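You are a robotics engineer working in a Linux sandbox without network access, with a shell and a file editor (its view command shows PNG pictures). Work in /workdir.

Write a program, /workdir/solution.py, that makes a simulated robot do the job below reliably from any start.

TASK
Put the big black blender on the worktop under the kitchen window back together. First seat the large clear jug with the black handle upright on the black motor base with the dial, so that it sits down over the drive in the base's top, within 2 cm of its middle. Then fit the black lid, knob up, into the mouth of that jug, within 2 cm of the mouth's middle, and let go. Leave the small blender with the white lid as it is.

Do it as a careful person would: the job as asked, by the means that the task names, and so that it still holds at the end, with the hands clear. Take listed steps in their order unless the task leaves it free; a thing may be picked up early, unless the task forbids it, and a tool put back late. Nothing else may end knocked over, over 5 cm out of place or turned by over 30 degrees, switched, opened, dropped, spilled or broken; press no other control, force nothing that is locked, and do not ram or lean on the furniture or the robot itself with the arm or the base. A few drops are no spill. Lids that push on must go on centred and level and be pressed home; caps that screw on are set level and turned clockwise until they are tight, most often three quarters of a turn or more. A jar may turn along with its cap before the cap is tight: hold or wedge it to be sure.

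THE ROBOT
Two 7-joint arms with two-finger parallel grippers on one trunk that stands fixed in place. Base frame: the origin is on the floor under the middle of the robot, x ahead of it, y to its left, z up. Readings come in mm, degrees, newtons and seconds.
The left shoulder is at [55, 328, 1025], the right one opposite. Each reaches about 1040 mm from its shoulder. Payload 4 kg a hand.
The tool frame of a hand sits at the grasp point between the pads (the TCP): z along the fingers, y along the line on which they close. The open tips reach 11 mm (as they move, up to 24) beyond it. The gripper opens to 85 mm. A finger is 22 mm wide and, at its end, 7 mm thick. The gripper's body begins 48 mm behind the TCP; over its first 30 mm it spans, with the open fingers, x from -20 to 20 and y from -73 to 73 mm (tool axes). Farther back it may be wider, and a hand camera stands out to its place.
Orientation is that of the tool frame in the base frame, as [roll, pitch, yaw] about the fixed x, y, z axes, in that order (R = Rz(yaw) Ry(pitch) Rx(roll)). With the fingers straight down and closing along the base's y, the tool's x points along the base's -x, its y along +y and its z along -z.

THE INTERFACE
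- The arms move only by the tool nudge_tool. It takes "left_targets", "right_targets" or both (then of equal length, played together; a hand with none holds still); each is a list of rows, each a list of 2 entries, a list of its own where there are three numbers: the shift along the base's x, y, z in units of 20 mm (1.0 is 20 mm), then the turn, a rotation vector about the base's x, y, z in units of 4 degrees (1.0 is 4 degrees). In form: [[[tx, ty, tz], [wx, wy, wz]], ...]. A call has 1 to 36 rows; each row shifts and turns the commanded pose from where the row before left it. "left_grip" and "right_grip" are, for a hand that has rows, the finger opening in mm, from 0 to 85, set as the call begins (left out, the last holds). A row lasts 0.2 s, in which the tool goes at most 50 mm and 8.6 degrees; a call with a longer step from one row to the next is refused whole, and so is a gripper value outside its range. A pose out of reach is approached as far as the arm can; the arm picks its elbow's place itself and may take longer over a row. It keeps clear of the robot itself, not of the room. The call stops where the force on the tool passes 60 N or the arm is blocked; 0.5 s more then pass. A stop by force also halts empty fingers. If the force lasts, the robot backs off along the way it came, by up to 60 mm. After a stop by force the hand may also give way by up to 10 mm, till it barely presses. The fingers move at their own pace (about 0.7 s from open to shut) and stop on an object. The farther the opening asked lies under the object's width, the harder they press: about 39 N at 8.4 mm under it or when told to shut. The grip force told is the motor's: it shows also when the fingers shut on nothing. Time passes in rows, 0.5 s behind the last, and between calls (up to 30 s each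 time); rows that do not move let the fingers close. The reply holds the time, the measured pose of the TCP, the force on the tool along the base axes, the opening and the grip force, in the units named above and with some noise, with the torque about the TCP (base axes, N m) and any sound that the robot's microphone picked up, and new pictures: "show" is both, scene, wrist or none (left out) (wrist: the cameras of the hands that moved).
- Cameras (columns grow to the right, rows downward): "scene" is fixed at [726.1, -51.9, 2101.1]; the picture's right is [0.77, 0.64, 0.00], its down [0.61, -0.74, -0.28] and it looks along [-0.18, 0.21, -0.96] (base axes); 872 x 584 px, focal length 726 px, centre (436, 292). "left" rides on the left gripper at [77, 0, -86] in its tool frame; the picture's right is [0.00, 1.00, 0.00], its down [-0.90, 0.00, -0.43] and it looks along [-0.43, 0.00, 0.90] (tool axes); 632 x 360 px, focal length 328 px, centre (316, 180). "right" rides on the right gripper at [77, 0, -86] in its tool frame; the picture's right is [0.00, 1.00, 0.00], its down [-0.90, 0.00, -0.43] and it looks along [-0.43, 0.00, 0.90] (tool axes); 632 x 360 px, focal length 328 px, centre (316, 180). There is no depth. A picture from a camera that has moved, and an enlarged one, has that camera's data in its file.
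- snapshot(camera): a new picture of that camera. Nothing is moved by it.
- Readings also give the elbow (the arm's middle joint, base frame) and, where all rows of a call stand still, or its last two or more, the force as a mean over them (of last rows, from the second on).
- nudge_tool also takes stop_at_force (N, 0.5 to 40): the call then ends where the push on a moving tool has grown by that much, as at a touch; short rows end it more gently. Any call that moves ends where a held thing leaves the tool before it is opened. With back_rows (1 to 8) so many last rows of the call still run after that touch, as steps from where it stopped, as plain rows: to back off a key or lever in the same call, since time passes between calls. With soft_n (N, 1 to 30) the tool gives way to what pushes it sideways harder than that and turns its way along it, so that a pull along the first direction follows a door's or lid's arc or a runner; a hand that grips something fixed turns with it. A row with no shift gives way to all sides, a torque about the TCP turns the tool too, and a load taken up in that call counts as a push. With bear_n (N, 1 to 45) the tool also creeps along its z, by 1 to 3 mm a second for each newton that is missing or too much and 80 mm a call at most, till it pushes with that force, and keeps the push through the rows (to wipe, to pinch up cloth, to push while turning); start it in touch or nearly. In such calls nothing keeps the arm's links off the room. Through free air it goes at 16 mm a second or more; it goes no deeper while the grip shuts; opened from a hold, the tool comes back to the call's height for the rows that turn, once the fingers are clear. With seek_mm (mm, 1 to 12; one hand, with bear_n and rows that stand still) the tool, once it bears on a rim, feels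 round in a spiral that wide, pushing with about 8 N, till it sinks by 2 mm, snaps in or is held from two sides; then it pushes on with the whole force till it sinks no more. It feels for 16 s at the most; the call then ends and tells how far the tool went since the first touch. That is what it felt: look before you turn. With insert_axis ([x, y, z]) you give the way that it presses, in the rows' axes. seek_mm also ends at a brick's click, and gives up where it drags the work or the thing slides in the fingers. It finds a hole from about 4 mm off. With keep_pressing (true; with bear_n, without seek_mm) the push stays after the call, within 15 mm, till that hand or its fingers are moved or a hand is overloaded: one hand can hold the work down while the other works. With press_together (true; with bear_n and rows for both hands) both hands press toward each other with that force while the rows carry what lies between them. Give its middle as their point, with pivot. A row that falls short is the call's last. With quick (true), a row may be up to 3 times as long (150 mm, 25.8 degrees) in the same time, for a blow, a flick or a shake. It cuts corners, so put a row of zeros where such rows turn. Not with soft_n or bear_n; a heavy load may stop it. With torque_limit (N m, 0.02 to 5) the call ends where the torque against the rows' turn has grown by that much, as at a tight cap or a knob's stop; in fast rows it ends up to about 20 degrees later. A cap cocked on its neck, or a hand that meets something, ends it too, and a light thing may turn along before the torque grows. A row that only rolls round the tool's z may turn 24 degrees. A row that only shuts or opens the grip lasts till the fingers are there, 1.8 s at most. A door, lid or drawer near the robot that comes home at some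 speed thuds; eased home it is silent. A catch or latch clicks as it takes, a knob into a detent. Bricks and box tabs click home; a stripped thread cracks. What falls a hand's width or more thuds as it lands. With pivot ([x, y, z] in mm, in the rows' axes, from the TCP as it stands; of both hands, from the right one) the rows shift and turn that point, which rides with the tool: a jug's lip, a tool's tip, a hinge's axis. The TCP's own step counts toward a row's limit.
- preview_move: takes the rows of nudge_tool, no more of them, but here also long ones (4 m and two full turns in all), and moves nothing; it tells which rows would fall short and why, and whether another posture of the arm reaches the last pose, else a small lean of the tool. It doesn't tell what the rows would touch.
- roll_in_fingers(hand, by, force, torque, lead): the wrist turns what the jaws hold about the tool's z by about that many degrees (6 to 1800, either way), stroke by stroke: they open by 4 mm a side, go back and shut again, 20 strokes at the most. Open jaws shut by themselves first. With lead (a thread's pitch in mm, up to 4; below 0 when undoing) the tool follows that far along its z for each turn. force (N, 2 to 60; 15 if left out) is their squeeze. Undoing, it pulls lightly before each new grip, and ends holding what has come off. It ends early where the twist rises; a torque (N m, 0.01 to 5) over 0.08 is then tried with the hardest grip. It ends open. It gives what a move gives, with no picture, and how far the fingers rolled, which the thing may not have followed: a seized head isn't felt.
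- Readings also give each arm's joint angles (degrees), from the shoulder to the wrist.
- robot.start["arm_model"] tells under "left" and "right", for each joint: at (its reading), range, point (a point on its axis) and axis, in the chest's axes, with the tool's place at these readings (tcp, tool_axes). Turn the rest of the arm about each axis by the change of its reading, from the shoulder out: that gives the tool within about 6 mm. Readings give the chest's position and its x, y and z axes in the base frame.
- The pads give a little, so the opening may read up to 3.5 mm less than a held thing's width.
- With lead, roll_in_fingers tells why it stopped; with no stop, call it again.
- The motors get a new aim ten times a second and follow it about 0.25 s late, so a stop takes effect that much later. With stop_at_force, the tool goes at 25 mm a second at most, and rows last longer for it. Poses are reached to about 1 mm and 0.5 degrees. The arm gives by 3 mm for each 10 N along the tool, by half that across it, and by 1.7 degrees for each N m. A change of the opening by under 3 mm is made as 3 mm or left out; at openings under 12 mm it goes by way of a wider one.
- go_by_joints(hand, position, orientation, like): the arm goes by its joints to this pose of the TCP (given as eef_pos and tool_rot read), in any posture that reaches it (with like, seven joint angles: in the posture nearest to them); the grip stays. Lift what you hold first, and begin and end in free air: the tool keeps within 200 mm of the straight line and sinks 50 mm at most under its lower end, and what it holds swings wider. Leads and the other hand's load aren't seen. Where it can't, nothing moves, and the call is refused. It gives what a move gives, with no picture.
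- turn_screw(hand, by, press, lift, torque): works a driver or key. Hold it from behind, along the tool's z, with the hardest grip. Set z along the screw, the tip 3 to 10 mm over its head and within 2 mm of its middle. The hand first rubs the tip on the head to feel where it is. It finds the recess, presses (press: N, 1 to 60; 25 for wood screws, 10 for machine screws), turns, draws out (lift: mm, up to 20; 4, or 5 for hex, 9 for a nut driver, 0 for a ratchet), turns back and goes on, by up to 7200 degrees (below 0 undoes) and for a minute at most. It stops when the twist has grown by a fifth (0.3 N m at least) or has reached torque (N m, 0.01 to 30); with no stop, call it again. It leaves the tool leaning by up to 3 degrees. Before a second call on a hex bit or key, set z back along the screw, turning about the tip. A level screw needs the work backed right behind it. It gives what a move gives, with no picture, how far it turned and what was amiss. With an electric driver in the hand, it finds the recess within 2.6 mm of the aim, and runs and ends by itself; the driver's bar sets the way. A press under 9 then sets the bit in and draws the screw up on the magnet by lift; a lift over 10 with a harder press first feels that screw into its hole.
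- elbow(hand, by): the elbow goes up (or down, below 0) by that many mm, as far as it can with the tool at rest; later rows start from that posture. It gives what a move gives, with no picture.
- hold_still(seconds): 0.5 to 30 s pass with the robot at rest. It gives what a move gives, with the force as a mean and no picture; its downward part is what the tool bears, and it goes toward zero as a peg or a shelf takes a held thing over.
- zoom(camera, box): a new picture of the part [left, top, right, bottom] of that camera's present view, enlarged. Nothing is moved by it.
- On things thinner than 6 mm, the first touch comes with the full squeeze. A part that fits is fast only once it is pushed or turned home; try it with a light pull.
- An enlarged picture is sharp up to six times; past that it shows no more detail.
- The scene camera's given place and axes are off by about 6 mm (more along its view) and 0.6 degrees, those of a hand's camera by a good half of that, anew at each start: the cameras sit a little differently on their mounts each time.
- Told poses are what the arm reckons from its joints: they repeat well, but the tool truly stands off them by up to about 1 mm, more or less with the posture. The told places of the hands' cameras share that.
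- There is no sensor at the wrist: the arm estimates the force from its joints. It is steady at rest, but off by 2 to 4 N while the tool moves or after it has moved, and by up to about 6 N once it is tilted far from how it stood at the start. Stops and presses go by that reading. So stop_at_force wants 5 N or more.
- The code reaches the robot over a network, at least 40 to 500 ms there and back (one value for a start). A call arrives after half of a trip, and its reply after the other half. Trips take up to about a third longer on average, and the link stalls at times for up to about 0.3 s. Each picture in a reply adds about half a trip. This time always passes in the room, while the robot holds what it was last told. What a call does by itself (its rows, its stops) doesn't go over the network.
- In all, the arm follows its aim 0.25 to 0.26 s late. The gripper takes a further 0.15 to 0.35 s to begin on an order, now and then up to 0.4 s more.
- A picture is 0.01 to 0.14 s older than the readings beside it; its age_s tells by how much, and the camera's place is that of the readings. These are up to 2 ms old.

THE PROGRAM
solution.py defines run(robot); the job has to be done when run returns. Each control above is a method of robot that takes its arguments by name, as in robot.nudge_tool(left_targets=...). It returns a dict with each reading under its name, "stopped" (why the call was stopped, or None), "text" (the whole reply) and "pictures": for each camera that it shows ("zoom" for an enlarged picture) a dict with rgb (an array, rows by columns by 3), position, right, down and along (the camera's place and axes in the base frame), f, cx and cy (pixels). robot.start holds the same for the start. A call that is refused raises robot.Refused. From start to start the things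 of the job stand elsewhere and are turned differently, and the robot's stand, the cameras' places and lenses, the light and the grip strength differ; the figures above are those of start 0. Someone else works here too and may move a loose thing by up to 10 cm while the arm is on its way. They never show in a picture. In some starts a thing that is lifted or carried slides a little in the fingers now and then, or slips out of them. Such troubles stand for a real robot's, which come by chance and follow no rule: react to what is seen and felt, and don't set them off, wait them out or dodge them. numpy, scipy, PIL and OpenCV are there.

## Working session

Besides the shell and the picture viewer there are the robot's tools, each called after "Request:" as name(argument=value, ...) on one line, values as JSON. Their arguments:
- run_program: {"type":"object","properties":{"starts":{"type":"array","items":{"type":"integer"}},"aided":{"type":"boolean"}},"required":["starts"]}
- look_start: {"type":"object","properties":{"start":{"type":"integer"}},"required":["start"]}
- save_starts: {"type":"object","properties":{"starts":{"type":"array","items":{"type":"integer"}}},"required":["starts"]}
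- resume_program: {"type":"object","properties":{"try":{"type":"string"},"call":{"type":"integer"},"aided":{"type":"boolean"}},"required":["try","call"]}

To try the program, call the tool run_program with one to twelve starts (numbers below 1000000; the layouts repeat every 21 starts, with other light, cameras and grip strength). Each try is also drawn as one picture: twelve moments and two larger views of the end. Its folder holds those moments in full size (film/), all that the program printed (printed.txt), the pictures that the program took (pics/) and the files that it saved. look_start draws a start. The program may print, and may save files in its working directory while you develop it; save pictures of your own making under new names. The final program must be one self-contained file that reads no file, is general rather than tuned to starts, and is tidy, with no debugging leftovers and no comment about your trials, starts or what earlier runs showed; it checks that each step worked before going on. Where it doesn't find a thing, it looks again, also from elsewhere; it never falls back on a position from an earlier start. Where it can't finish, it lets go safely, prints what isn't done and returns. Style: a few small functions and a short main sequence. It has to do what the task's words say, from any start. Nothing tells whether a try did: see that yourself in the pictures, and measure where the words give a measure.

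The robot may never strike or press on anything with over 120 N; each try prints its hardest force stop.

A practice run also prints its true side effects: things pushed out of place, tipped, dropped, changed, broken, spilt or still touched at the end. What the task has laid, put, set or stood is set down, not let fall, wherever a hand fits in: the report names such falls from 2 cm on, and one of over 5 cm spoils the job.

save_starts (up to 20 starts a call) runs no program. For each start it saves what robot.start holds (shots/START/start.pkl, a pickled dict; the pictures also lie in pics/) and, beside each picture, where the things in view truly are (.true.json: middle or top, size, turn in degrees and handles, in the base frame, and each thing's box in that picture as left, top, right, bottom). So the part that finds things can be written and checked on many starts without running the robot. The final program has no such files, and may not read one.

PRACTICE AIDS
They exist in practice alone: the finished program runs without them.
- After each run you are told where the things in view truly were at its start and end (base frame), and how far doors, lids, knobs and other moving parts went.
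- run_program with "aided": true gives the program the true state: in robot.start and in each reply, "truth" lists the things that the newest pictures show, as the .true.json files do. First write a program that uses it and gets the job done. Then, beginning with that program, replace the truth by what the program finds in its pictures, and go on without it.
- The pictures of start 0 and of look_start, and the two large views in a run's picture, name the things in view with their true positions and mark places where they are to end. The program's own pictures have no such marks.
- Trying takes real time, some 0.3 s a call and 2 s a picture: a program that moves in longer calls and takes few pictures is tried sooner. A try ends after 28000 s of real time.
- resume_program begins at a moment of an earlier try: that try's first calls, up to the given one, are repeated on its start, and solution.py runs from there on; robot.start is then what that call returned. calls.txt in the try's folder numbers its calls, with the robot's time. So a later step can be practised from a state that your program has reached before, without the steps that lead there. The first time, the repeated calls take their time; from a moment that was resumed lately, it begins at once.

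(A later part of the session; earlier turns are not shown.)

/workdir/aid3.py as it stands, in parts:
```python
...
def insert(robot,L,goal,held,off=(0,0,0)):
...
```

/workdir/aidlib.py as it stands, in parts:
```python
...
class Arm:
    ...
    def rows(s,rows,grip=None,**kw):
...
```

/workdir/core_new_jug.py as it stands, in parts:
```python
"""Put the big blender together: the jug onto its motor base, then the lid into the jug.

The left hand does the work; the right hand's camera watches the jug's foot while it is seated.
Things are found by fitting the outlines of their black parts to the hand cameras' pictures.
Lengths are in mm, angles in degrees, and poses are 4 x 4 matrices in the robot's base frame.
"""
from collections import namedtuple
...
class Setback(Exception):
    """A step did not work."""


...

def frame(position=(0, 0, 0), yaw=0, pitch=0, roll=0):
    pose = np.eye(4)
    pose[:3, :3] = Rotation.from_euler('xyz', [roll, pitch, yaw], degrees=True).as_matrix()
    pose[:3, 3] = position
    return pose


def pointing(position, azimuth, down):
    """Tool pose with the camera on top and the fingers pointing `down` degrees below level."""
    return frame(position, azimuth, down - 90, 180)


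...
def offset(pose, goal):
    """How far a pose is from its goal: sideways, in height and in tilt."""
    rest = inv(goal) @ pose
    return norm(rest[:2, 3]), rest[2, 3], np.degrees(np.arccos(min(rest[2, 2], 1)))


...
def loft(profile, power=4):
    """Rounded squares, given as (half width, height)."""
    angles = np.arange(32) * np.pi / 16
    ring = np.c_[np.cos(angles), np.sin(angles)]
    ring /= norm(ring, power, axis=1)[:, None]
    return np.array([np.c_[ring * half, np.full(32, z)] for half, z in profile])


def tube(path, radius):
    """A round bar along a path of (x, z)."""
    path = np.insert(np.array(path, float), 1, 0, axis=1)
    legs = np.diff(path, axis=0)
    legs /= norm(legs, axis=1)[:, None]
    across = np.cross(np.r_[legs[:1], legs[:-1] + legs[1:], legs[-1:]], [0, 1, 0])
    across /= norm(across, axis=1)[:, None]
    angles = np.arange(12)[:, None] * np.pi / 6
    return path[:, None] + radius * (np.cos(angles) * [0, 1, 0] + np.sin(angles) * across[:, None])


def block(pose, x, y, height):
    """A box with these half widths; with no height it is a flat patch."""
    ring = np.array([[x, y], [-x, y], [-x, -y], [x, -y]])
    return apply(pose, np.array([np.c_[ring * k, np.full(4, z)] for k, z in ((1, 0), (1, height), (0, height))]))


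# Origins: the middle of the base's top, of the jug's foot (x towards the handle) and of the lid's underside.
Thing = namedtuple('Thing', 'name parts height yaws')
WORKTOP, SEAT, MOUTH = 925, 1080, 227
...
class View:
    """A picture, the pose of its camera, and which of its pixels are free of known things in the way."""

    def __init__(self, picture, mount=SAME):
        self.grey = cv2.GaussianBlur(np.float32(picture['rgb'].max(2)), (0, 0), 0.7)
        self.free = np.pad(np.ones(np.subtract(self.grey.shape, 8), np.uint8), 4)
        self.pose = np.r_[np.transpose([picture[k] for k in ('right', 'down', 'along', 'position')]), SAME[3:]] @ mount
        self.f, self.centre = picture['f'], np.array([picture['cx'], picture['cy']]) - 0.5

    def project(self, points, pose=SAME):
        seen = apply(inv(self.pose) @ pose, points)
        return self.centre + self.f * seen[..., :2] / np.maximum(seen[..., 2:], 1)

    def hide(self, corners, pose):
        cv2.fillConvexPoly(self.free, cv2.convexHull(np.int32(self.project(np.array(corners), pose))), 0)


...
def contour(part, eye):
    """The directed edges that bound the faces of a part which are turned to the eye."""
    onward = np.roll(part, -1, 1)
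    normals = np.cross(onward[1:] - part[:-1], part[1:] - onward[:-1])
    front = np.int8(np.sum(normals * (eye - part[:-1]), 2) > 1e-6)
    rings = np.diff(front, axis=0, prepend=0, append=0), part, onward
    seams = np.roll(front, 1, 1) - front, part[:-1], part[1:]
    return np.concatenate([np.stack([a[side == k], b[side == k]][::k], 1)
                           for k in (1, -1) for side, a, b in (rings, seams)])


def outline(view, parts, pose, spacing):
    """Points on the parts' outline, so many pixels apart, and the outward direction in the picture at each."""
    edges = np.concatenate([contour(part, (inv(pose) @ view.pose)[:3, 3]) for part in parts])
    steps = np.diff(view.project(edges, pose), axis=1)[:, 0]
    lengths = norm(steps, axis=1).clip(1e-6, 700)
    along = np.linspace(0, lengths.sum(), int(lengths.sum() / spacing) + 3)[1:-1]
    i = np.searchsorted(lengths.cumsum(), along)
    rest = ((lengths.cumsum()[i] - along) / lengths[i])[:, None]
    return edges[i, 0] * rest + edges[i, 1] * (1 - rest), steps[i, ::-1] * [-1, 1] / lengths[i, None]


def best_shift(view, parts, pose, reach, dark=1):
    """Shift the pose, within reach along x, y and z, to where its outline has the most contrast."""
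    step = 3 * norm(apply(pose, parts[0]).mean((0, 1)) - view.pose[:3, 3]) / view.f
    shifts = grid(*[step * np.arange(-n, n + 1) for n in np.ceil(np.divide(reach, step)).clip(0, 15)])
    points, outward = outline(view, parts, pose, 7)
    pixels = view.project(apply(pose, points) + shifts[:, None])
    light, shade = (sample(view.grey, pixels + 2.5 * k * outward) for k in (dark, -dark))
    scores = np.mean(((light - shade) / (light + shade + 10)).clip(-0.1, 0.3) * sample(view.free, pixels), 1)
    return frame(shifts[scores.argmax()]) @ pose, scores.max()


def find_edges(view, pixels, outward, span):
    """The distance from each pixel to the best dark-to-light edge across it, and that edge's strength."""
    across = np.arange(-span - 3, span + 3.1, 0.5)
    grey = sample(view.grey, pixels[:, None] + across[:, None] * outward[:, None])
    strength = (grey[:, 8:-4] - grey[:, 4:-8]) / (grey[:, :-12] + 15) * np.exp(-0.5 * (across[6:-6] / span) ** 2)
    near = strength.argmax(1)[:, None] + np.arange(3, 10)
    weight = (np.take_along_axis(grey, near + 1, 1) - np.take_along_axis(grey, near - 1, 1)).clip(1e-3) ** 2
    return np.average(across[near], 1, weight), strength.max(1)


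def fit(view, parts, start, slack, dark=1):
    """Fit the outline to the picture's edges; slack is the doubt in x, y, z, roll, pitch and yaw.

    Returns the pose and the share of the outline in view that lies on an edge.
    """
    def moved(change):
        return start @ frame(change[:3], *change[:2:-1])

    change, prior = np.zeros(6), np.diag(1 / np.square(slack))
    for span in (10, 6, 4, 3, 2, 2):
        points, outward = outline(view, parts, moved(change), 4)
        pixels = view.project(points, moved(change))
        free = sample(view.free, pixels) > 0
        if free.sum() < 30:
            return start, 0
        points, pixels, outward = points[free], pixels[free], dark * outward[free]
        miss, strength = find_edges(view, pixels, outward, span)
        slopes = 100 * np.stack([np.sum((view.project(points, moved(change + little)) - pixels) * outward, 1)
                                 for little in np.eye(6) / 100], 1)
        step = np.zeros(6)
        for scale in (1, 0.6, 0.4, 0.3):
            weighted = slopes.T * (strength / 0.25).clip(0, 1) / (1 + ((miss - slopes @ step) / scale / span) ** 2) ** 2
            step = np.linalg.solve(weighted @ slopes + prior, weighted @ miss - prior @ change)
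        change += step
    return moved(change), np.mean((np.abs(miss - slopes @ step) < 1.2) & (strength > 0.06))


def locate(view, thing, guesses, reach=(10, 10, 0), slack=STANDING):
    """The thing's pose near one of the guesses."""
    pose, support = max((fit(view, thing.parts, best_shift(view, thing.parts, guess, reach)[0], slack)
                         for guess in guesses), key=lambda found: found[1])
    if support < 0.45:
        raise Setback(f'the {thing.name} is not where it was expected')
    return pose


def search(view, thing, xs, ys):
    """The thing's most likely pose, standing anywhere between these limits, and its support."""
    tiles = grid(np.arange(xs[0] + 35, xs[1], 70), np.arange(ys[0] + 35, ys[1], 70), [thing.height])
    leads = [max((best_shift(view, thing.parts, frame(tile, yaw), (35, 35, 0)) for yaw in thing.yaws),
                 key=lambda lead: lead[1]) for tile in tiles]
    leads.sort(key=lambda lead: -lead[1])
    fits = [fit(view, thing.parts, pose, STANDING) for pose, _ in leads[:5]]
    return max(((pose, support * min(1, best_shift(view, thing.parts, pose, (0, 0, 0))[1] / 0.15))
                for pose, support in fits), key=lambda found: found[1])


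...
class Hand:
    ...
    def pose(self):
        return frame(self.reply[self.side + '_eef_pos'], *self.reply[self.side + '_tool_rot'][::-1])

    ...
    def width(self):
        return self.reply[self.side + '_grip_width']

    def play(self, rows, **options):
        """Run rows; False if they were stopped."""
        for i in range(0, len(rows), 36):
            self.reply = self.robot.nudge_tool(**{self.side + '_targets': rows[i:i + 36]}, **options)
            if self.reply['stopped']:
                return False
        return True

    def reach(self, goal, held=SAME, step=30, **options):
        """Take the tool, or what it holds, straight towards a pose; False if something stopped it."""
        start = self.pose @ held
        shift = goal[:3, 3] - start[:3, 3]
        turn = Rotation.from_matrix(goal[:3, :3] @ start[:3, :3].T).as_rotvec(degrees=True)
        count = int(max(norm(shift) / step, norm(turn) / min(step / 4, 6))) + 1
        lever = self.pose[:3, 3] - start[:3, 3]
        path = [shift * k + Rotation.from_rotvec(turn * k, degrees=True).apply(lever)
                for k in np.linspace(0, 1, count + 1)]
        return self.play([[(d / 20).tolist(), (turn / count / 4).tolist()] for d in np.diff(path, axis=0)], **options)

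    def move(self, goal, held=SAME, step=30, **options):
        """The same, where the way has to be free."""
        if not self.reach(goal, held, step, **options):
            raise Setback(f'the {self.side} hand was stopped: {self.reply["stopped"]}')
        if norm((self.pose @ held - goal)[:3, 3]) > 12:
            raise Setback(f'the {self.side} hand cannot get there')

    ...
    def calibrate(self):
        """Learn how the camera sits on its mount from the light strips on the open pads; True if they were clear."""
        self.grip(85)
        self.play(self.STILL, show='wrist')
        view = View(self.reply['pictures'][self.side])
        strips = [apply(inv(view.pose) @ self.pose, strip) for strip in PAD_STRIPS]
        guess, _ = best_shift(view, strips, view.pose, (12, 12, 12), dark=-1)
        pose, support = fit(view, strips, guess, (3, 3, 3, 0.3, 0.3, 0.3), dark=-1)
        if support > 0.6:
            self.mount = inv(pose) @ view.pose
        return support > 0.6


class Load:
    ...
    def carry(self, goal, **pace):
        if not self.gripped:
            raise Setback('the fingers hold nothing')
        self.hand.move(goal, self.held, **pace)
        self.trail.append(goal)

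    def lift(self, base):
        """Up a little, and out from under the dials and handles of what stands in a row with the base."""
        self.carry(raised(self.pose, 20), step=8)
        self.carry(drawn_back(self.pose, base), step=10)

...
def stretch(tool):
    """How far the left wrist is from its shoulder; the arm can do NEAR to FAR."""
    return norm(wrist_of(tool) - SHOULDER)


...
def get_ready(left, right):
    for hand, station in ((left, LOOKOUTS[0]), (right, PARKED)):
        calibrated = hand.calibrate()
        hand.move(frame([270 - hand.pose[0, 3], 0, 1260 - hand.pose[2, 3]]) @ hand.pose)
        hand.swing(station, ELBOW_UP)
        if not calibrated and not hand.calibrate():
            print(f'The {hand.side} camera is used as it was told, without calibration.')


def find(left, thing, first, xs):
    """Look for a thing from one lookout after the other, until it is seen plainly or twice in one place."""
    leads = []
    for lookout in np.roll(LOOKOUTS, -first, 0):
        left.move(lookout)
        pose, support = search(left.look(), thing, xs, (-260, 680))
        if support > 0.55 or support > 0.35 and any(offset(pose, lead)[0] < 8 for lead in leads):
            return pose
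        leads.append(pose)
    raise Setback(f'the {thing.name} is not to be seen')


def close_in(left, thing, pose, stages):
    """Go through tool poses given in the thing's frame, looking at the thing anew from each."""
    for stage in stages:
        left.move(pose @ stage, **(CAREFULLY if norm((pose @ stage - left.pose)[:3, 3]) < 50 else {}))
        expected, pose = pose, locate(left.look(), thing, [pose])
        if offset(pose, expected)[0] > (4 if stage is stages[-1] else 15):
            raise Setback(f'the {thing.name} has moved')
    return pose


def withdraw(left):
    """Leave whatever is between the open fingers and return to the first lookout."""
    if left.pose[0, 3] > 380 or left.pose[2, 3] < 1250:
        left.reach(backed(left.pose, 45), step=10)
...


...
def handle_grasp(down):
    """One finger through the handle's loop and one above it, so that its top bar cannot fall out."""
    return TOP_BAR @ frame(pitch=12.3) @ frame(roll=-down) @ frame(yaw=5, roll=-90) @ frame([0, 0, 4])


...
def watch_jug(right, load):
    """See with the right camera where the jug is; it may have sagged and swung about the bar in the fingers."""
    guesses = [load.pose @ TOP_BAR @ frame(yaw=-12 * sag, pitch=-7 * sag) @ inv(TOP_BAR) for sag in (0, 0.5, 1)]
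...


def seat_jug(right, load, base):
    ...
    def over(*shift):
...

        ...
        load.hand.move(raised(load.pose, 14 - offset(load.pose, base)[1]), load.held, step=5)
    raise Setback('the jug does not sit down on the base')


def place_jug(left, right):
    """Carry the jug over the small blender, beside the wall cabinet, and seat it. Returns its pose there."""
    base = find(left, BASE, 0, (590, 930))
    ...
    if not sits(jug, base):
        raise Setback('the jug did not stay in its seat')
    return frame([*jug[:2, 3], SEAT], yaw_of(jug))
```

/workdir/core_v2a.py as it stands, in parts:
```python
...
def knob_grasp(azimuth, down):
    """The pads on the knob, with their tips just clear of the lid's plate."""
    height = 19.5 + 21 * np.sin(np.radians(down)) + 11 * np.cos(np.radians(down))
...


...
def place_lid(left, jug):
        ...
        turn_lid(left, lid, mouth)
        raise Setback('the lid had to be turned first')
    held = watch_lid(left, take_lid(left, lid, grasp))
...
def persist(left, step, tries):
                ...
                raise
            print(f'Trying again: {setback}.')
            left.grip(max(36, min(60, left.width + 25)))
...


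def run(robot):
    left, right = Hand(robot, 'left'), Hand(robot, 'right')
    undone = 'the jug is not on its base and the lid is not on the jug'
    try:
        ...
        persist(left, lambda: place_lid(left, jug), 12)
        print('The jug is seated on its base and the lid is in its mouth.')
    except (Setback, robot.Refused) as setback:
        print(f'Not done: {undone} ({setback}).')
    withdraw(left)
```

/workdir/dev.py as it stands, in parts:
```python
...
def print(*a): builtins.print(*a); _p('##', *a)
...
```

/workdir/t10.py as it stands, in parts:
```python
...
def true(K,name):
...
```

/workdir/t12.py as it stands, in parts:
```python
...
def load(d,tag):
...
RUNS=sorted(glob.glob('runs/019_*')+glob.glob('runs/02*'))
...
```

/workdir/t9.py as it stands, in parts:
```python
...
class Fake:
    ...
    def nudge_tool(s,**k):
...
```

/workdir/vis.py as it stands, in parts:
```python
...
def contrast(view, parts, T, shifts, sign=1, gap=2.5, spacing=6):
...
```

```bash
cd /workdir && rm core_new_jug.py && cat > core.py <<'E'
"""Put the big blender together: the jug onto its motor base, then the lid into the jug.

The left hand does the work; the right hand's camera watches the jug's foot while it is seated.
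Things are found by fitting the outlines of their black parts to the hand cameras' pictures.
Lengths are in mm, angles in degrees, and poses are 4 x 4 matrices in the robot's base frame.
"""
from collections import namedtuple

import cv2
import numpy as np
from numpy.linalg import inv, norm
from scipy.spatial.transform import Rotation

SAME = np.eye(4)


class Setback(Exception):
    """A step did not work."""


# ---------------------------------------------------------------- geometry

def frame(position=(0, 0, 0), yaw=0, pitch=0, roll=0):
    pose = np.eye(4)
    pose[:3, :3] = Rotation.from_euler('xyz', [roll, pitch, yaw], degrees=True).as_matrix()
    pose[:3, 3] = position
    return pose


def pointing(position, azimuth, down):
    """Tool pose with the camera on top and the fingers pointing `down` degrees below level."""
    return frame(position, azimuth, down - 90, 180)


def apply(pose, points):
    return points @ pose[:3, :3].T + pose[:3, 3]


def raised(pose, height):
    return frame([0, 0, height]) @ pose


def backed(tool, distance):
    return tool @ frame([0, 0, -distance])


def yaw_of(pose):
    return np.degrees(np.arctan2(pose[1, 0], pose[0, 0]))


def offset(pose, goal):
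    """How far a pose is from its goal: sideways, in height and in tilt."""
    rest = inv(goal) @ pose
    return norm(rest[:2, 3]), rest[2, 3], np.degrees(np.arccos(min(rest[2, 2], 1)))


def sits(pose, seat):
    sideways, height, tilt = offset(pose, seat)
    return sideways < 10 and abs(height) < 3 and tilt < 2.2


def grid(*axes):
    return np.stack(np.meshgrid(*axes, indexing='ij'), -1).reshape(-1, len(axes))


# ---------------------------------------------------------------- shapes: each part is a stack of rings

def loft(profile, power=4):
    """Rounded squares, given as (half width, height)."""
    angles = np.arange(32) * np.pi / 16
    ring = np.c_[np.cos(angles), np.sin(angles)]
    ring /= norm(ring, power, axis=1)[:, None]
    return np.array([np.c_[ring * half, np.full(32, z)] for half, z in profile])


def tube(path, radius):
    """A round bar along a path of (x, z)."""
    path = np.insert(np.array(path, float), 1, 0, axis=1)
    legs = np.diff(path, axis=0)
    legs /= norm(legs, axis=1)[:, None]
    across = np.cross(np.r_[legs[:1], legs[:-1] + legs[1:], legs[-1:]], [0, 1, 0])
    across /= norm(across, axis=1)[:, None]
    angles = np.arange(12)[:, None] * np.pi / 6
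    return path[:, None] + radius * (np.cos(angles) * [0, 1, 0] + np.sin(angles) * across[:, None])


def block(pose, x, y, height):
    """A box with these half widths; with no height it is a flat patch."""
    ring = np.array([[x, y], [-x, y], [-x, -y], [x, -y]])
    return apply(pose, np.array([np.c_[ring * k, np.full(4, z)] for k, z in ((1, 0), (1, height), (0, height))]))


# Origins: the middle of the base's top, of the jug's foot (x towards the handle) and of the lid's underside.
Thing = namedtuple('Thing', 'name parts height yaws')
WORKTOP, SEAT = 925, 1080
BODY = loft([(86.2, -156.8), (82.9, -91), (80.5, -60), (79.1, -36.8), (69.2, 0.2), (0, 0.2)], 4.77)
LUGS = [block(frame(yaw=yaw) @ frame([63.5, 0, 0]), 4.5, 11.3, 6.5) for yaw in (0, 90, 180, 270)]
HANDLE = tube([(66.2, 216.4), (100.3, 209), (107.4, 202.6), (109.6, 194.7),
               (104.2, 88.2), (102.9, 84.6), (99.2, 79.6), (58.4, 58.4)], 9.25)
COLLAR = loft([(54.8, 0), (55.8, 15.8)])
BASE = Thing('motor base', [BODY, *LUGS], SEAT, (-15, 0, 15))
JUG = Thing('jug', [HANDLE, COLLAR], WORKTOP, range(-130, -49, 8))
LID = Thing('lid', [loft([(0, 6.7), (69.3, 6.7), (69.5, 16.5), (0, 16.5)])], WORKTOP, range(0, 90, 10))
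TOP_BAR, MOUTH = frame([88, 0, 211.7]), frame([0, 0, 227], 90)
PAD_STRIPS = [block(frame([11, y, -9.2], pitch=90), 17.25, 2.6, 0) for y in (-46.86, 46.86)]
STANDING = (8, 8, 0.3, 0.1, 0.1, 6)


# ---------------------------------------------------------------- seeing

class View:
    """A picture, the pose of its camera, and which of its pixels are free of known things in the way."""

    def __init__(self, picture, mount=SAME):
        self.grey = cv2.GaussianBlur(np.float32(picture['rgb'].max(2)), (0, 0), 0.7)
        self.free = np.pad(np.ones(np.subtract(self.grey.shape, 8), np.uint8), 4)
        self.pose = np.r_[np.transpose([picture[k] for k in ('right', 'down', 'along', 'position')]), SAME[3:]] @ mount
        self.f, self.centre = picture['f'], np.array([picture['cx'], picture['cy']]) - 0.5

    def project(self, points, pose=SAME):
        seen = apply(inv(self.pose) @ pose, points)
        return self.centre + self.f * seen[..., :2] / np.maximum(seen[..., 2:], 1)

    def hide(self, corners, pose):
        cv2.fillConvexPoly(self.free, cv2.convexHull(np.int32(self.project(np.array(corners), pose))), 0)


def sample(image, pixels):
    return cv2.remap(image, np.float32(pixels).reshape(len(pixels), -1, 2), None,
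                     cv2.INTER_LINEAR).reshape(pixels.shape[:-1])


def contour(part, eye):
    """The directed edges that bound the faces of a part which are turned to the eye."""
    onward = np.roll(part, -1, 1)
    normals = np.cross(onward[1:] - part[:-1], part[1:] - onward[:-1])
    front = np.int8(np.sum(normals * (eye - part[:-1]), 2) > 1e-6)
    rings = np.diff(front, axis=0, prepend=0, append=0), part, onward
    seams = np.roll(front, 1, 1) - front, part[:-1], part[1:]
    return np.concatenate([np.stack([a[side == k], b[side == k]][::k], 1)
                           for k in (1, -1) for side, a, b in (rings, seams)])


def outline(view, parts, pose, spacing):
    """Points on the parts' outline, so many pixels apart, and the outward direction in the picture at each."""
    edges = np.concatenate([contour(part, (inv(pose) @ view.pose)[:3, 3]) for part in parts])
    steps = np.diff(view.project(edges, pose), axis=1)[:, 0]
    lengths = norm(steps, axis=1).clip(1e-6, 700)
    along = np.linspace(0, lengths.sum(), int(lengths.sum() / spacing) + 3)[1:-1]
    i = np.searchsorted(lengths.cumsum(), along)
    rest = ((lengths.cumsum()[i] - along) / lengths[i])[:, None]
    return edges[i, 0] * rest + edges[i, 1] * (1 - rest), steps[i, ::-1] * [-1, 1] / lengths[i, None]


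def best_shift(view, parts, pose, reach, dark=1):
    """Shift the pose, within reach along x, y and z, to where its outline has the most contrast."""
    step = 3 * norm(apply(pose, parts[0]).mean((0, 1)) - view.pose[:3, 3]) / view.f
    shifts = grid(*[step * np.arange(-n, n + 1) for n in np.ceil(np.divide(reach, step)).clip(0, 15)])
    points, outward = outline(view, parts, pose, 7)
    pixels = view.project(apply(pose, points) + shifts[:, None])
    light, shade = (sample(view.grey, pixels + 2.5 * k * outward) for k in (dark, -dark))
    scores = np.mean(((light - shade) / (light + shade + 10)).clip(-0.1, 0.3) * sample(view.free, pixels), 1)
    return frame(shifts[scores.argmax()]) @ pose, scores.max()


def find_edges(view, pixels, outward, span):
    """The distance from each pixel to the best dark-to-light edge across it, and that edge's strength."""
    across = np.arange(-span - 3, span + 3.1, 0.5)
    grey = sample(view.grey, pixels[:, None] + across[:, None] * outward[:, None])
    strength = (grey[:, 8:-4] - grey[:, 4:-8]) / (grey[:, :-12] + 15) * np.exp(-0.5 * (across[6:-6] / span) ** 2)
    near = strength.argmax(1)[:, None] + np.arange(3, 10)
    weight = (np.take_along_axis(grey, near + 1, 1) - np.take_along_axis(grey, near - 1, 1)).clip(1e-3) ** 2
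    return np.average(across[near], 1, weight), strength.max(1)


def fit(view, parts, start, slack, dark=1):
    """Fit the outline to the picture's edges; slack is the doubt in x, y, z, roll, pitch and yaw.

    Returns the pose and its support: the share of the outline in view that lies on an edge.
    """
    def moved(change):
        return start @ frame(change[:3], *change[:2:-1])

    change, prior = np.zeros(6), np.diag(1 / np.square(slack))
    for span in (10, 8, 6, 6, 4, 4, 3, 2, 2):
        points, outward = outline(view, parts, moved(change), 4)
        pixels = view.project(points, moved(change))
        free = sample(view.free, pixels) > 0
        if free.sum() < 30:
            return start, 0
        points, pixels, outward = points[free], pixels[free], dark * outward[free]
        miss, strength = find_edges(view, pixels, outward, span)
        slopes = 100 * np.stack([np.sum((view.project(points, moved(change + little)) - pixels) * outward, 1)
                                 for little in np.eye(6) / 100], 1)
        step = np.zeros(6)
        for scale in (1, 0.6, 0.4, 0.3):
            weighted = slopes.T * (strength / 0.25).clip(0, 1) / (1 + ((miss - slopes @ step) / scale / span) ** 2) ** 2
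            step = np.linalg.solve(weighted @ slopes + prior, weighted @ miss - prior @ change)
        change += step
    return moved(change), np.mean((np.abs(miss - slopes @ step) < 1.2) & (strength > 0.06))


def best(candidates):
    """Of pairs (pose, score), the one with the highest score."""
    return max(candidates, key=lambda candidate: candidate[1])


def locate(view, thing, guesses, reach=(10, 10, 0), slack=STANDING):
    """The thing's pose near one of the guesses."""
    pose, support = best(fit(view, thing.parts, best_shift(view, thing.parts, guess, reach)[0], slack)
                         for guess in guesses)
    if support < 0.5:
        raise Setback(f'the {thing.name} is not where it was expected')
    return pose


def search(view, thing, xs, ys):
    """The thing's most likely pose, standing anywhere between these limits, and its support."""
    tiles = grid(np.arange(xs[0] + 35, xs[1], 70), np.arange(ys[0] + 35, ys[1], 70), [thing.height])
    leads = [best(best_shift(view, thing.parts, frame(tile, yaw), (35, 35, 0)) for yaw in thing.yaws) for tile in tiles]
    leads.sort(key=lambda lead: -lead[1])
    fits = [fit(view, thing.parts, pose, STANDING) for pose, _ in leads[:5]]
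    return best((pose, support * min(1, best_shift(view, thing.parts, pose, (0, 0, 0))[1] / 0.15))
                for pose, support in fits)


# ---------------------------------------------------------------- the hands

class Hand:
    STILL = [[[0, 0, 0], [0, 0, 0]]]

    def __init__(self, robot, side):
        self.robot, self.side, self.reply, self.mount = robot, side, robot.start, SAME

    @property
    def pose(self):
        return frame(self.reply[self.side + '_eef_pos'], *self.reply[self.side + '_tool_rot'][::-1])

    @property
    def width(self):
        return self.reply[self.side + '_grip_width']

    def play(self, rows, **options):
        """Run rows; False if they were stopped."""
        for i in range(0, len(rows), 36):
            self.reply = self.robot.nudge_tool(**{self.side + '_targets': rows[i:i + 36]}, **options)
            if self.reply['stopped']:
                return False
        return True

    def reach(self, goal, held=SAME, step=24, **options):
        """Take the tool, or what it holds, straight towards a pose; False if something stopped it."""
        start = self.pose @ held
        shift = goal[:3, 3] - start[:3, 3]
        turn = Rotation.from_matrix(goal[:3, :3] @ start[:3, :3].T).as_rotvec(degrees=True)
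        count = int(max(norm(shift), 4 * norm(turn)) / step) + 1
        lever = self.pose[:3, 3] - start[:3, 3]
        path = [shift * k + Rotation.from_rotvec(turn * k, degrees=True).apply(lever)
                for k in np.linspace(0, 1, count + 1)]
        return self.play([[(d / 20).tolist(), (turn / count / 4).tolist()] for d in np.diff(path, axis=0)], **options)

    def feel(self, goal, held=SAME, force=7):
        """The same, slowly and only until something is touched."""
        return self.reach(goal, held, 3, stop_at_force=force)

    def move(self, goal, held=SAME):
        """Get to a pose by a way that has to be free; on a short way the hand feels ahead."""
        go = self.feel if norm((self.pose @ held - goal)[:3, 3]) < 50 else self.reach
        if not go(goal, held):
            raise Setback(f'the {self.side} hand {self.reply["stopped"]}')
        if norm((self.pose @ held - goal)[:3, 3]) > 12:
            raise Setback(f'the {self.side} hand cannot get there')

    def swing(self, goal, posture):
        try:
            self.reply = self.robot.go_by_joints(
                hand=self.side, position=goal[:3, 3].tolist(), like=posture,
                orientation=Rotation.from_matrix(goal[:3, :3]).as_euler('xyz', degrees=True).tolist())
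        except self.robot.Refused:
            self.move(goal)

    def grip(self, width):
        self.play(self.STILL * 5, **{self.side + '_grip': width})

    def look(self):
        self.play(self.STILL, show='wrist')
        view = View(self.reply['pictures'][self.side], self.mount)
        gap, tip = self.width / 2, 24 - 13 * (self.width / 85) ** 2
        finger = 12, [(gap - 1, tip), (gap + 9, tip), (gap + 18, tip - 38), (gap - 1, -55)]
        links = 20, [(gap + 2, tip - 45), (gap + 38, tip - 51), (0, -62), (gap / 2 + 55, -62)]
        for side in (1, -1):
            for half, corners in (finger, links):
                view.hide([(x, side * y, z) for x in (-half, half) for y, z in corners], self.pose)
        return view

    def calibrate(self):
        """Learn how the camera sits on its mount from the light strips on the open pads; True if they were clear."""
        self.grip(85)
        self.play(self.STILL, show='wrist')
        view = View(self.reply['pictures'][self.side])
        strips = [apply(inv(view.pose) @ self.pose, strip) for strip in PAD_STRIPS]
        guess, _ = best_shift(view, strips, view.pose, (12, 12, 12), dark=-1)
        pose, support = fit(view, strips, guess, (3, 3, 3, 0.3, 0.3, 0.3), dark=-1)
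        if support > 0.6:
            self.mount = inv(pose) @ view.pose
        return support > 0.6


class Load:
    """What the fingers shut on for a `with` block. If that fails, it is taken back the way it came and set down."""

    def __init__(self, hand, pose):
        self.hand, self.opening, self.trail = hand, hand.width, []
        self.pose = pose

    def __enter__(self):
        self.hand.grip(0)
        return self

    def __exit__(self, failure, *_):
        if failure and self.gripped:
            for goal in reversed(self.trail):
                if not self.hand.reach(goal, self.held, 15):
                    break
            self.set_down()
        if failure:
            self.let_go()

    @property
    def gripped(self):
        return 12 < self.hand.width < self.opening - 6

    @property
    def pose(self):
        return self.hand.pose @ self.held

    @pose.setter
    def pose(self, seen):
        self.held = inv(self.hand.pose) @ seen

    def lift(self, base):
        """Up a little, and out from under the dials and handles of what stands in a row with the base."""
        self.hand.reach(raised(self.hand.pose, 20), step=7)
        self.carry(drawn_back(self.pose, base))

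    def carry(self, goal):
        if not self.gripped:
            raise Setback('the fingers hold nothing')
        self.hand.move(goal, self.held)
        self.trail.append(goal)

    def set_down(self):
        self.hand.feel(raised(self.hand.pose, WORKTOP - 20 - self.pose[2, 3]))

    def let_go(self):
        self.hand.grip(self.opening)
        self.hand.reach(backed(self.hand.pose, 65), step=6)


SHOULDER, NEAR, FAR = np.array([60, 330, 1025]), 268, 720
ELBOW_UP = [0, -30, 0, 105, 0, 50, 0]
PARKED, MIDWAY = pointing([280, -480, 1280], 0, 25), pointing([330, 50, 1150], 35, 10)
LOOKOUTS = [pointing([330, 380, 1330], 0, 32), pointing([340, 130, 1320], -8, 40), pointing([330, 250, 1330], 15, 45),
            pointing([360, 0, 1320], -20, 40), pointing([320, 470, 1320], -15, 42)]


def wrist_of(tool):
    return backed(tool, 310)[:3, 3]


def stretch(tool):
    """How far the left wrist is from its shoulder; the arm can do NEAR to FAR."""
    return norm(wrist_of(tool) - SHOULDER)


def drawn_back(pose, base):
    return frame([min(0, base[0, 3] - 220 - pose[0, 3]), 0, 0]) @ pose


def get_ready(left, right):
    for hand, station in ((left, LOOKOUTS[0]), (right, PARKED)):
        calibrated = hand.calibrate()
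        hand.move(frame([270 - hand.pose[0, 3], 0, 1260 - hand.pose[2, 3]]) @ hand.pose)
        hand.swing(station, ELBOW_UP)
        if not calibrated and not hand.calibrate():
            print(f'The {hand.side} camera is used as it was told, without calibration.')


def find(left, thing, first, xs):
    """Look for a thing from one lookout after the other, until it is seen plainly or twice in one place."""
    leads = []
    for lookout in np.roll(LOOKOUTS, -first, 0):
        left.move(lookout)
        pose, support = search(left.look(), thing, xs, (-230, 680))
        if support > 0.55 or support > 0.35 and any(offset(pose, lead)[0] < 8 for lead in leads):
            return pose
        leads.append(pose)
    raise Setback(f'the {thing.name} is not to be seen')


def close_in(left, thing, pose, stages):
    """Go through tool poses given in the thing's frame, looking at the thing anew from each."""
    for stage in stages:
        left.move(pose @ stage)
        expected, pose = pose, locate(left.look(), thing, [pose])
        if offset(pose, expected)[0] > (4 if stage is stages[-1] else 15):
            raise Setback(f'the {thing.name} has moved')
    return pose


def withdraw(left):
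    """Leave whatever is between the open fingers and return to the first lookout."""
    if left.pose[0, 3] > 380 or left.pose[2, 3] < 1250:
        left.reach(backed(left.pose, 45), step=10)
        left.reach(raised(left.pose, max(0, 1300 - left.pose[2, 3])))
    left.reach(LOOKOUTS[0], left_grip=85)
    left.swing(LOOKOUTS[0], ELBOW_UP)


# ---------------------------------------------------------------- the jug

def handle_grasp(down):
    """One finger through the handle's loop and one above it, so that its top bar cannot fall out."""
    return TOP_BAR @ frame(pitch=12.3) @ frame(roll=-down) @ frame(yaw=5, roll=-90) @ frame([0, 0, 4])


def reach_handle(left, jug):
    """Bring the fingers round the handle, as flat as the arm has room for. Returns the jug's pose."""
    for down in range(0, 41, 4):
        stages = [raised(backed(handle_grasp(down + max(0, far - 45) / 5), far), max(0, far - 105))
                  for far in (160, 132, 105, 75, 48, 22, 0)]
        if all(stretch(jug @ stage) > NEAR for stage in stages):
            break
    left.grip(36)
    return close_in(left, JUG, jug, stages)


def watch_jug(right, load):
    """See with the right camera where the jug is; it may have sagged and swung about the bar in the fingers."""
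    guesses = [load.pose @ TOP_BAR @ frame(yaw=-12 * sag, pitch=-7 * sag) @ inv(TOP_BAR) for sag in (0, 0.5, 1)]
    load.pose = locate(right.look(), JUG, guesses, (20, 20, 10), (6, 6, 6, 3, 3, 4))
    return load.pose


def centre_jug(right, load, goal):
    for _ in range(4):
        load.hand.move(goal, load.held)
        sideways, _, tilt = offset(watch_jug(right, load), goal)
        if sideways < 1.2 and tilt < 1.5:
            break


def seat_jug(right, load, base):
    """Bring the foot down between the lugs of the base and let go once it sits there. Returns the jug's pose."""
    seat = base @ frame(yaw=-90)
    for shift in ((25, -35, 18), (0, 0, 16)):
        watch_jug(right, load)
        load.carry(frame(shift) @ seat)
    watch_jug(right, load)
    for x, y in ((0, 0), (3, 0), (0, -3), (0, 3), (-3, 0)):
        centre_jug(right, load, frame([x, y, 14]) @ seat)
        load.hand.feel(raised(load.hand.pose, -26))
        if sits(watch_jug(right, load), seat):
            load.hand.grip(load.opening)
            if sits(jug := watch_jug(right, load), seat):
                load.let_go()
                load.pose = jug
                return watch_jug(right, load)
            load.hand.grip(0)
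        load.hand.reach(raised(load.hand.pose, 14 - offset(load.pose, seat)[1]), step=5)
    raise Setback('the jug does not sit down on the base')


def place_jug(left, right):
    """Carry the jug over the small blender, beside the wall cabinet, and seat it. Returns its pose there."""
    base = find(left, BASE, 0, (590, 930))
    x, y, _ = base[:3, 3]
    with Load(left, reach_handle(left, find(left, JUG, 1, (330, x - 130)))) as load:
        load.lift(base)
        load.carry(raised(load.pose, 180))
        for ahead, height in ((-240, 150), (35, 150), (35, 38)):
            load.carry(frame([x + ahead, y - 40, SEAT + height], -90))
        try:
            right.grip(0)
            right.move(MIDWAY)
            right.move(pointing([x - 240, y - 90, SEAT + 80], 30, -8) @ frame([-77, 0, 86]))
            base = locate(right.look(), BASE, [base], (20, 20, 3), (5, 5, 2, 0.15, 0.15, 3))
            jug = seat_jug(right, load, base)
        finally:
            right.reach(MIDWAY)
            right.reach(PARKED)
    if not sits(jug, base):
        raise Setback('the jug did not stay in its seat')
    return frame([*jug[:2, 3], SEAT], yaw_of(jug))


# ---------------------------------------------------------------- the lid

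DIPPED = frame(pitch=2.5, roll=-5)


def knob_grasp(azimuth, down):
    """The pads on the knob, with their tips just clear of the lid's plate."""
    height = 19.5 + 21 * np.sin(np.radians(down)) + 11 * np.cos(np.radians(down))
    return frame(yaw=azimuth) @ pointing([-3, 0, height], 0, down)


def plan_lid(lid, mouth):
    """The square lid's pose, by one of its four sides, and a grasp that the arm can do both here and at the mouth."""
    plans = [(None, -np.inf)]
    for down, azimuth, quarter in grid(range(20, 41, 5), range(32, 61, 2), range(0, 360, 90)):
        side, grasp = lid @ frame(yaw=quarter), knob_grasp(azimuth, down)
        heading = yaw_of(side @ frame(yaw=azimuth))
        room = min(FAR - stretch(raised(mouth, 12) @ grasp), stretch(drawn_back(side, mouth) @ grasp) - NEAR,
                   mouth[0, 3] - 215 - wrist_of(side @ grasp)[0], 3 * (heading + 15), 3 * (100 - heading), 20)
        if room > 0:
            plans.append(((side, grasp), room - abs(down - 30) / 5 - abs(azimuth - 42) / 5))
    return best(plans)[0]


def reach_knob(left, lid, grasp):
    """Bring the fingers down round the knob. Returns the lid's pose."""
    left.grip(60)
    return close_in(left, LID, lid, [raised(backed(grasp, 50), 130), raised(backed(grasp, 25), 70),
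                                     raised(grasp, 28), grasp])


def watch_lid(load):
    """See how the lid lies in the fingers; it may have drooped between the pads."""
    in_hand = LID._replace(parts=[apply(load.held, part) for part in LID.parts])
    guesses = [load.hand.pose @ frame(pitch=droop) for droop in (0, -10)]
    load.pose = locate(load.hand.look(), in_hand, guesses, (0, 0, 0), (4, 1, 4, 2, 5, 2)) @ load.held


def turn_lid(left, lid, mouth):
    """Turn the lid on the worktop, so that one grasp serves both to lift and to fit it."""
    turn = (25 + yaw_of(mouth) - yaw_of(lid) + 45) % 90 - 45
    with Load(left, reach_knob(left, lid, knob_grasp(65 - turn / 2 - yaw_of(lid), 55))) as load:
        load.lift(mouth)
        load.carry(load.pose @ frame(yaw=turn))
        load.set_down()
        load.let_go()


def press_home(load, mouth):
    """Slide the plug's far corner into the mouth, under the cabinet, then level the lid, press it down and let go."""
    for goal in (frame([-3, -8, 11]) @ DIPPED, frame([2, 2, 9]) @ DIPPED, frame([1.5, 1.5, 5])):
        load.hand.feel(mouth @ goal, load.held)
    load.hand.feel(raised(mouth, -6), load.held, 9)
    load.let_go()


def fetch_lid(left, mouth):
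    """Take the lid from the worktop, past the wall cabinet, into the mouth."""
    lid = find(left, LID, 0, (330, mouth[0, 3] - 110))
    plan = plan_lid(lid, mouth)
    if plan is None:
        turn_lid(left, lid, mouth)
        raise Setback('the lid had to be turned first')
    with Load(left, reach_knob(left, *plan)) as load:
        load.lift(mouth)
        watch_lid(load)
        for goal in (raised(load.pose, 130), mouth @ frame([-230, -45, -170]), mouth @ frame([-230, -45, 28]),
                     mouth @ frame([-4, -40, 28]), mouth @ frame([-4, -38, 24]), mouth @ frame([-4, -36, 13]) @ DIPPED):
            load.carry(goal)
            watch_lid(load)
        press_home(load, mouth)


def refit_lid(left, lid, mouth):
    """Take hold of a lid that has caught on the rim and fit it again, a little towards its low side."""
    grasp = knob_grasp(40, 22)
    left.grip(60)
    for distance in (90, 45, 0):
        left.move(backed(lid @ grasp, distance))
    with Load(left, lid) as load:
        press_home(load, frame(60 * lid[:3, 2] * [1, 1, 0]) @ mouth)


def look_at_mouth(left, jug):
    """The poses of the jug's mouth, told by its handle, and of the lid on it; None if no lid is there."""
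    left.move(jug @ MOUTH @ pointing([-150, -110, 63], 36, 22))
    view = left.look()
    view.hide(grid((-170, 200), (40, 200), (30, 60)), jug @ MOUTH)
    mouth = locate(view, JUG._replace(parts=[HANDLE]), [jug], (0, 0, 0), (3, 0.2, 0.3, 0.1, 0.1, 3)) @ MOUTH
    try:
        return mouth, locate(view, LID, [mouth, mouth @ frame([0, -25, 8])], (15, 15, 6), (4, 4, 4, 3, 3, 3))
    except Setback:
        return mouth, None


def place_lid(left, jug):
    mouth, lid = look_at_mouth(left, jug)
    if lid is None:
        fetch_lid(left, mouth)
    elif not sits(lid, mouth):
        refit_lid(left, lid, mouth)
    mouth, lid = look_at_mouth(left, jug)
    if lid is None or not sits(lid, mouth):
        raise Setback('the lid does not sit in the mouth')


# ---------------------------------------------------------------- the job

def persist(left, step, tries):
    """Repeat a step until it works, and withdraw the hand after each try."""
    for remaining in reversed(range(tries)):
        try:
            return step()
        except Setback as setback:
            if not remaining:
                raise
            print(f'Trying again: {setback}.')
        finally:
            withdraw(left)


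def run(robot):
    left, right = Hand(robot, 'left'), Hand(robot, 'right')
    undone = 'the jug is not on its base and the lid is not on the jug'
    try:
        get_ready(left, right)
        jug = persist(left, lambda: place_jug(left, right), 6)
        undone = 'the lid is not on the jug'
        persist(left, lambda: place_lid(left, jug), 12)
        print('The jug is seated on its base and the lid is in its mouth.')
    except (Setback, robot.Refused) as setback:
        print(f'Not done: {undone} ({setback}).')
E
python3 -c "import core" && awk 'length>120' core.py; python3 --version
cat > t15.py <<'E'
from t12 import *
inv=np.linalg.inv
for d in RUNS:
    j=load(d,'run')[0]; jug=j['calls'][0][1]
    for e in (j,load(d,'place_lid')[-1]):
        v=view(e); G=true(e['known'],'jug'); mouth=jug@C.MOUTH
        v.hide(C.grid((-170, 200), (40, 200), (30, 60)), mouth)
        p,s=C.fit(v,[C.HANDLE],jug,(3,0.2,0.3,0.1,0.1,3))
        mouth=p@C.MOUTH
        l,sl=C.best(C.fit(v,C.LID.parts,C.best_shift(v,C.LID.parts,g,(15,15,6))[0],(4,4,4,3,3,3)) for g in (mouth,mouth@C.frame([0,-25,8])))
        print(d[9:],e['tag'],(p-G)[:2,3],'%.1f %.2f'%(C.yaw_of(p)-C.yaw_of(G),s),'lid',np.array(C.offset(l,mouth)),'%.2f'%sl)
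    for k,e in enumerate(load(d,'watch_lid')):
        v=view(e); G=true(e['known'],'lid'); _,guess,reach,slack,T,s=e['calls'][0]
        held=inv(e['tool'])@guess; parts=[C.apply(held,p) for p in C.LID.parts]
        r,s=C.best(C.fit(v,parts,e['tool']@C.frame(pitch=p),(4,1,4,2,5,2)) for p in (0,-10))
        c=np.array([0,0,21.]); t=e['known']['blender lid']['tilt']
        er=lambda T:np.r_[C.apply(T,c)-C.apply(G,c),(C.yaw_of(T)-C.yaw_of(G)+45)%90-45,C.offset(T,C.SAME)[2]-t]
        if s<0.95 or np.abs(er(r@held)-er(T)).max()>0.8: print('    watch',k,er(T),er(r@held),'%.2f'%s)
E
python3 t15.py | sed 's/  */ /g'
```

```text
Python 3.13.15
start14 run [ 0.6 -0.6] -1.3 0.80 lid [15.8 -5.4 3.8] 0.42
start14 place_lid [0.6 0.4] -1.3 0.76 lid [ 1. -0.1 0.4] 0.91
start2 run [ 0.3 -1.5] -0.4 0.80 lid [23.9 -0. 2.4] 0.50
start2 place_lid [ 0.3 -1.7] -0.5 0.78 lid [ 2.2 -0.8 0.3] 0.92
start0 run [ 1.3 -0.3] -1.0 0.81 lid [2. 1.2 1.9] 0.51
start0 place_lid [ 1.3 -0.7] -1.0 0.78 lid [ 1.5 -0.3 0.1] 0.90
start1 run [ 0.7 -1.8] 0.3 0.83 lid [10.8 -7.4 5.1] 0.62
start1 place_lid [ 0.7 -1.8] 0.2 0.76 lid [ 1.5 -0.4 0.3] 0.89
 watch 1 [-0.1 -1.9 -0.1 -0.1 0.2] [-0.1 -1.9 -0.1 -0. 0.2] 0.89
start11 run [1.7 0.9] 0.4 0.79 lid [16. -3.5 4.3] 0.39
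start11 place_lid [-1.2 -0. ] 1.7 0.76 lid [4.7 1.1 0.5] 0.88
start16 run [ 0.6 -1.7] 0.3 0.84 lid [12.2 -6.4 4.4] 0.54
start16 place_lid [ 0.6 -1.1] 0.6 0.80 lid [3. 1.1 0.2] 0.93
 watch 0 [ 0.8 -1.2 1.1 -0.2 0.4] [ 0.8 -1.2 1.1 -0.2 0.4] 0.85
 watch 1 [ 7.9 5.6 2.5 0.9 -12.2] [ 0.5 -0.8 1.4 -3.2 -0.2] 1.00
start7 run [1.3 0.3] 0.6 0.78 lid [ 14.3 -10.8 3.1] 0.60
start7 place_lid [ 0.3 -1. ] -0.3 0.79 lid [4.6 0.7 0.4] 0.91
start9 run [ 0.6 -1.2] 0.2 0.86 lid [22.2 0.4 2.1] 0.54
start9 place_lid [ 0.6 -1.1] 0.0 0.78 lid [5. 0.9 0.3] 0.91
 watch 1 [-0.2 -1.5 -0. 0.8 0.4] [-0.1 -1.5 -0. 0.9 0.3] 0.87
 watch 3 [ 1.4 -2.3 -0.7 -2.7 1. ] [ 1.9 -0.7 0.2 0.9 -0.3] 0.96
```

```bash
cd /workdir && cat > t16.py <<'E'
from t12 import *
from collections import defaultdict
inv=np.linalg.inv
S=defaultdict(list)
TH={'jug':C.JUG,'lid':C.LID,'motor base':C.BASE}
for d in RUNS:
    jug=load(d,'run')[0]['calls'][0][1]
    for tag in ('search','close_in','place_jug','watch_jug','run','watch_lid','place_lid'):
        for e in load(d,tag):
            v=view(e); name,guess,reach,slack,T,s=e['calls'][0]; parts=TH[name].parts
            if tag in('run','place_lid'):
                mouth=jug@C.MOUTH; v.hide(C.grid((-170, 200), (40, 200), (30, 60)), mouth)
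                if tag=='run':
                    l,sl=C.best(C.fit(v,C.LID.parts,C.best_shift(v,C.LID.parts,g,(15,15,6))[0],(4,4,4,3,3,3)) for g in (mouth,mouth@C.frame([0,-25,8])))
                    S['nolid'].append((sl,C.best_shift(v,C.LID.parts,l,(0,0,0))[1])); parts=[C.HANDLE]
            pts,out=C.outline(v,parts,T,7); free=np.mean(C.sample(v.free,v.project(pts,T)[None])>0)
            S[tag+' '+name].append((s,C.best_shift(v,parts,T,(0,0,0))[1]/max(free,0.05)))
for k,v in S.items():
    v=np.array(v); print(k,len(v),'sup',np.round(np.sort(v[:,0])[[0,1,len(v)//2,-1]]*100),'contrast',np.round(np.sort(v[:,1])[[0,1,2,len(v)//2,-1]]*100))
E
python3 t16.py
```

```text
search motor base 8 sup [77. 77. 85. 90.] contrast [16. 18. 18. 19. 20.]
search jug 15 sup [41. 47. 66. 82.] contrast [11. 12. 12. 15. 20.]
search lid 12 sup [ 96.  98. 100. 100.] contrast [25. 25. 27. 29. 30.]
close_in jug 38 sup [15. 20. 86. 93.] contrast [ 2.  3.  6. 21. 27.]
close_in lid 36 sup [ 89.  91. 100. 100.] contrast [21. 23. 25. 29. 30.]
place_jug motor base 8 sup [69. 70. 73. 76.] contrast [16. 17. 17. 17. 18.]
watch_jug jug 62 sup [70. 79. 89. 99.] contrast [21. 21. 21. 24. 29.]
nolid 8 sup [38. 44. 53. 82.] contrast [4. 4. 4. 4. 5.]
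run jug 8 sup [59. 59. 69. 74.] contrast [19. 19. 20. 21. 22.]
watch_lid lid 51 sup [ 30.  67. 100. 100.] contrast [ 6. 16. 17. 28. 30.]
place_lid lid 8 sup [87. 88. 90. 93.] contrast [24. 24. 25. 25. 25.]
```

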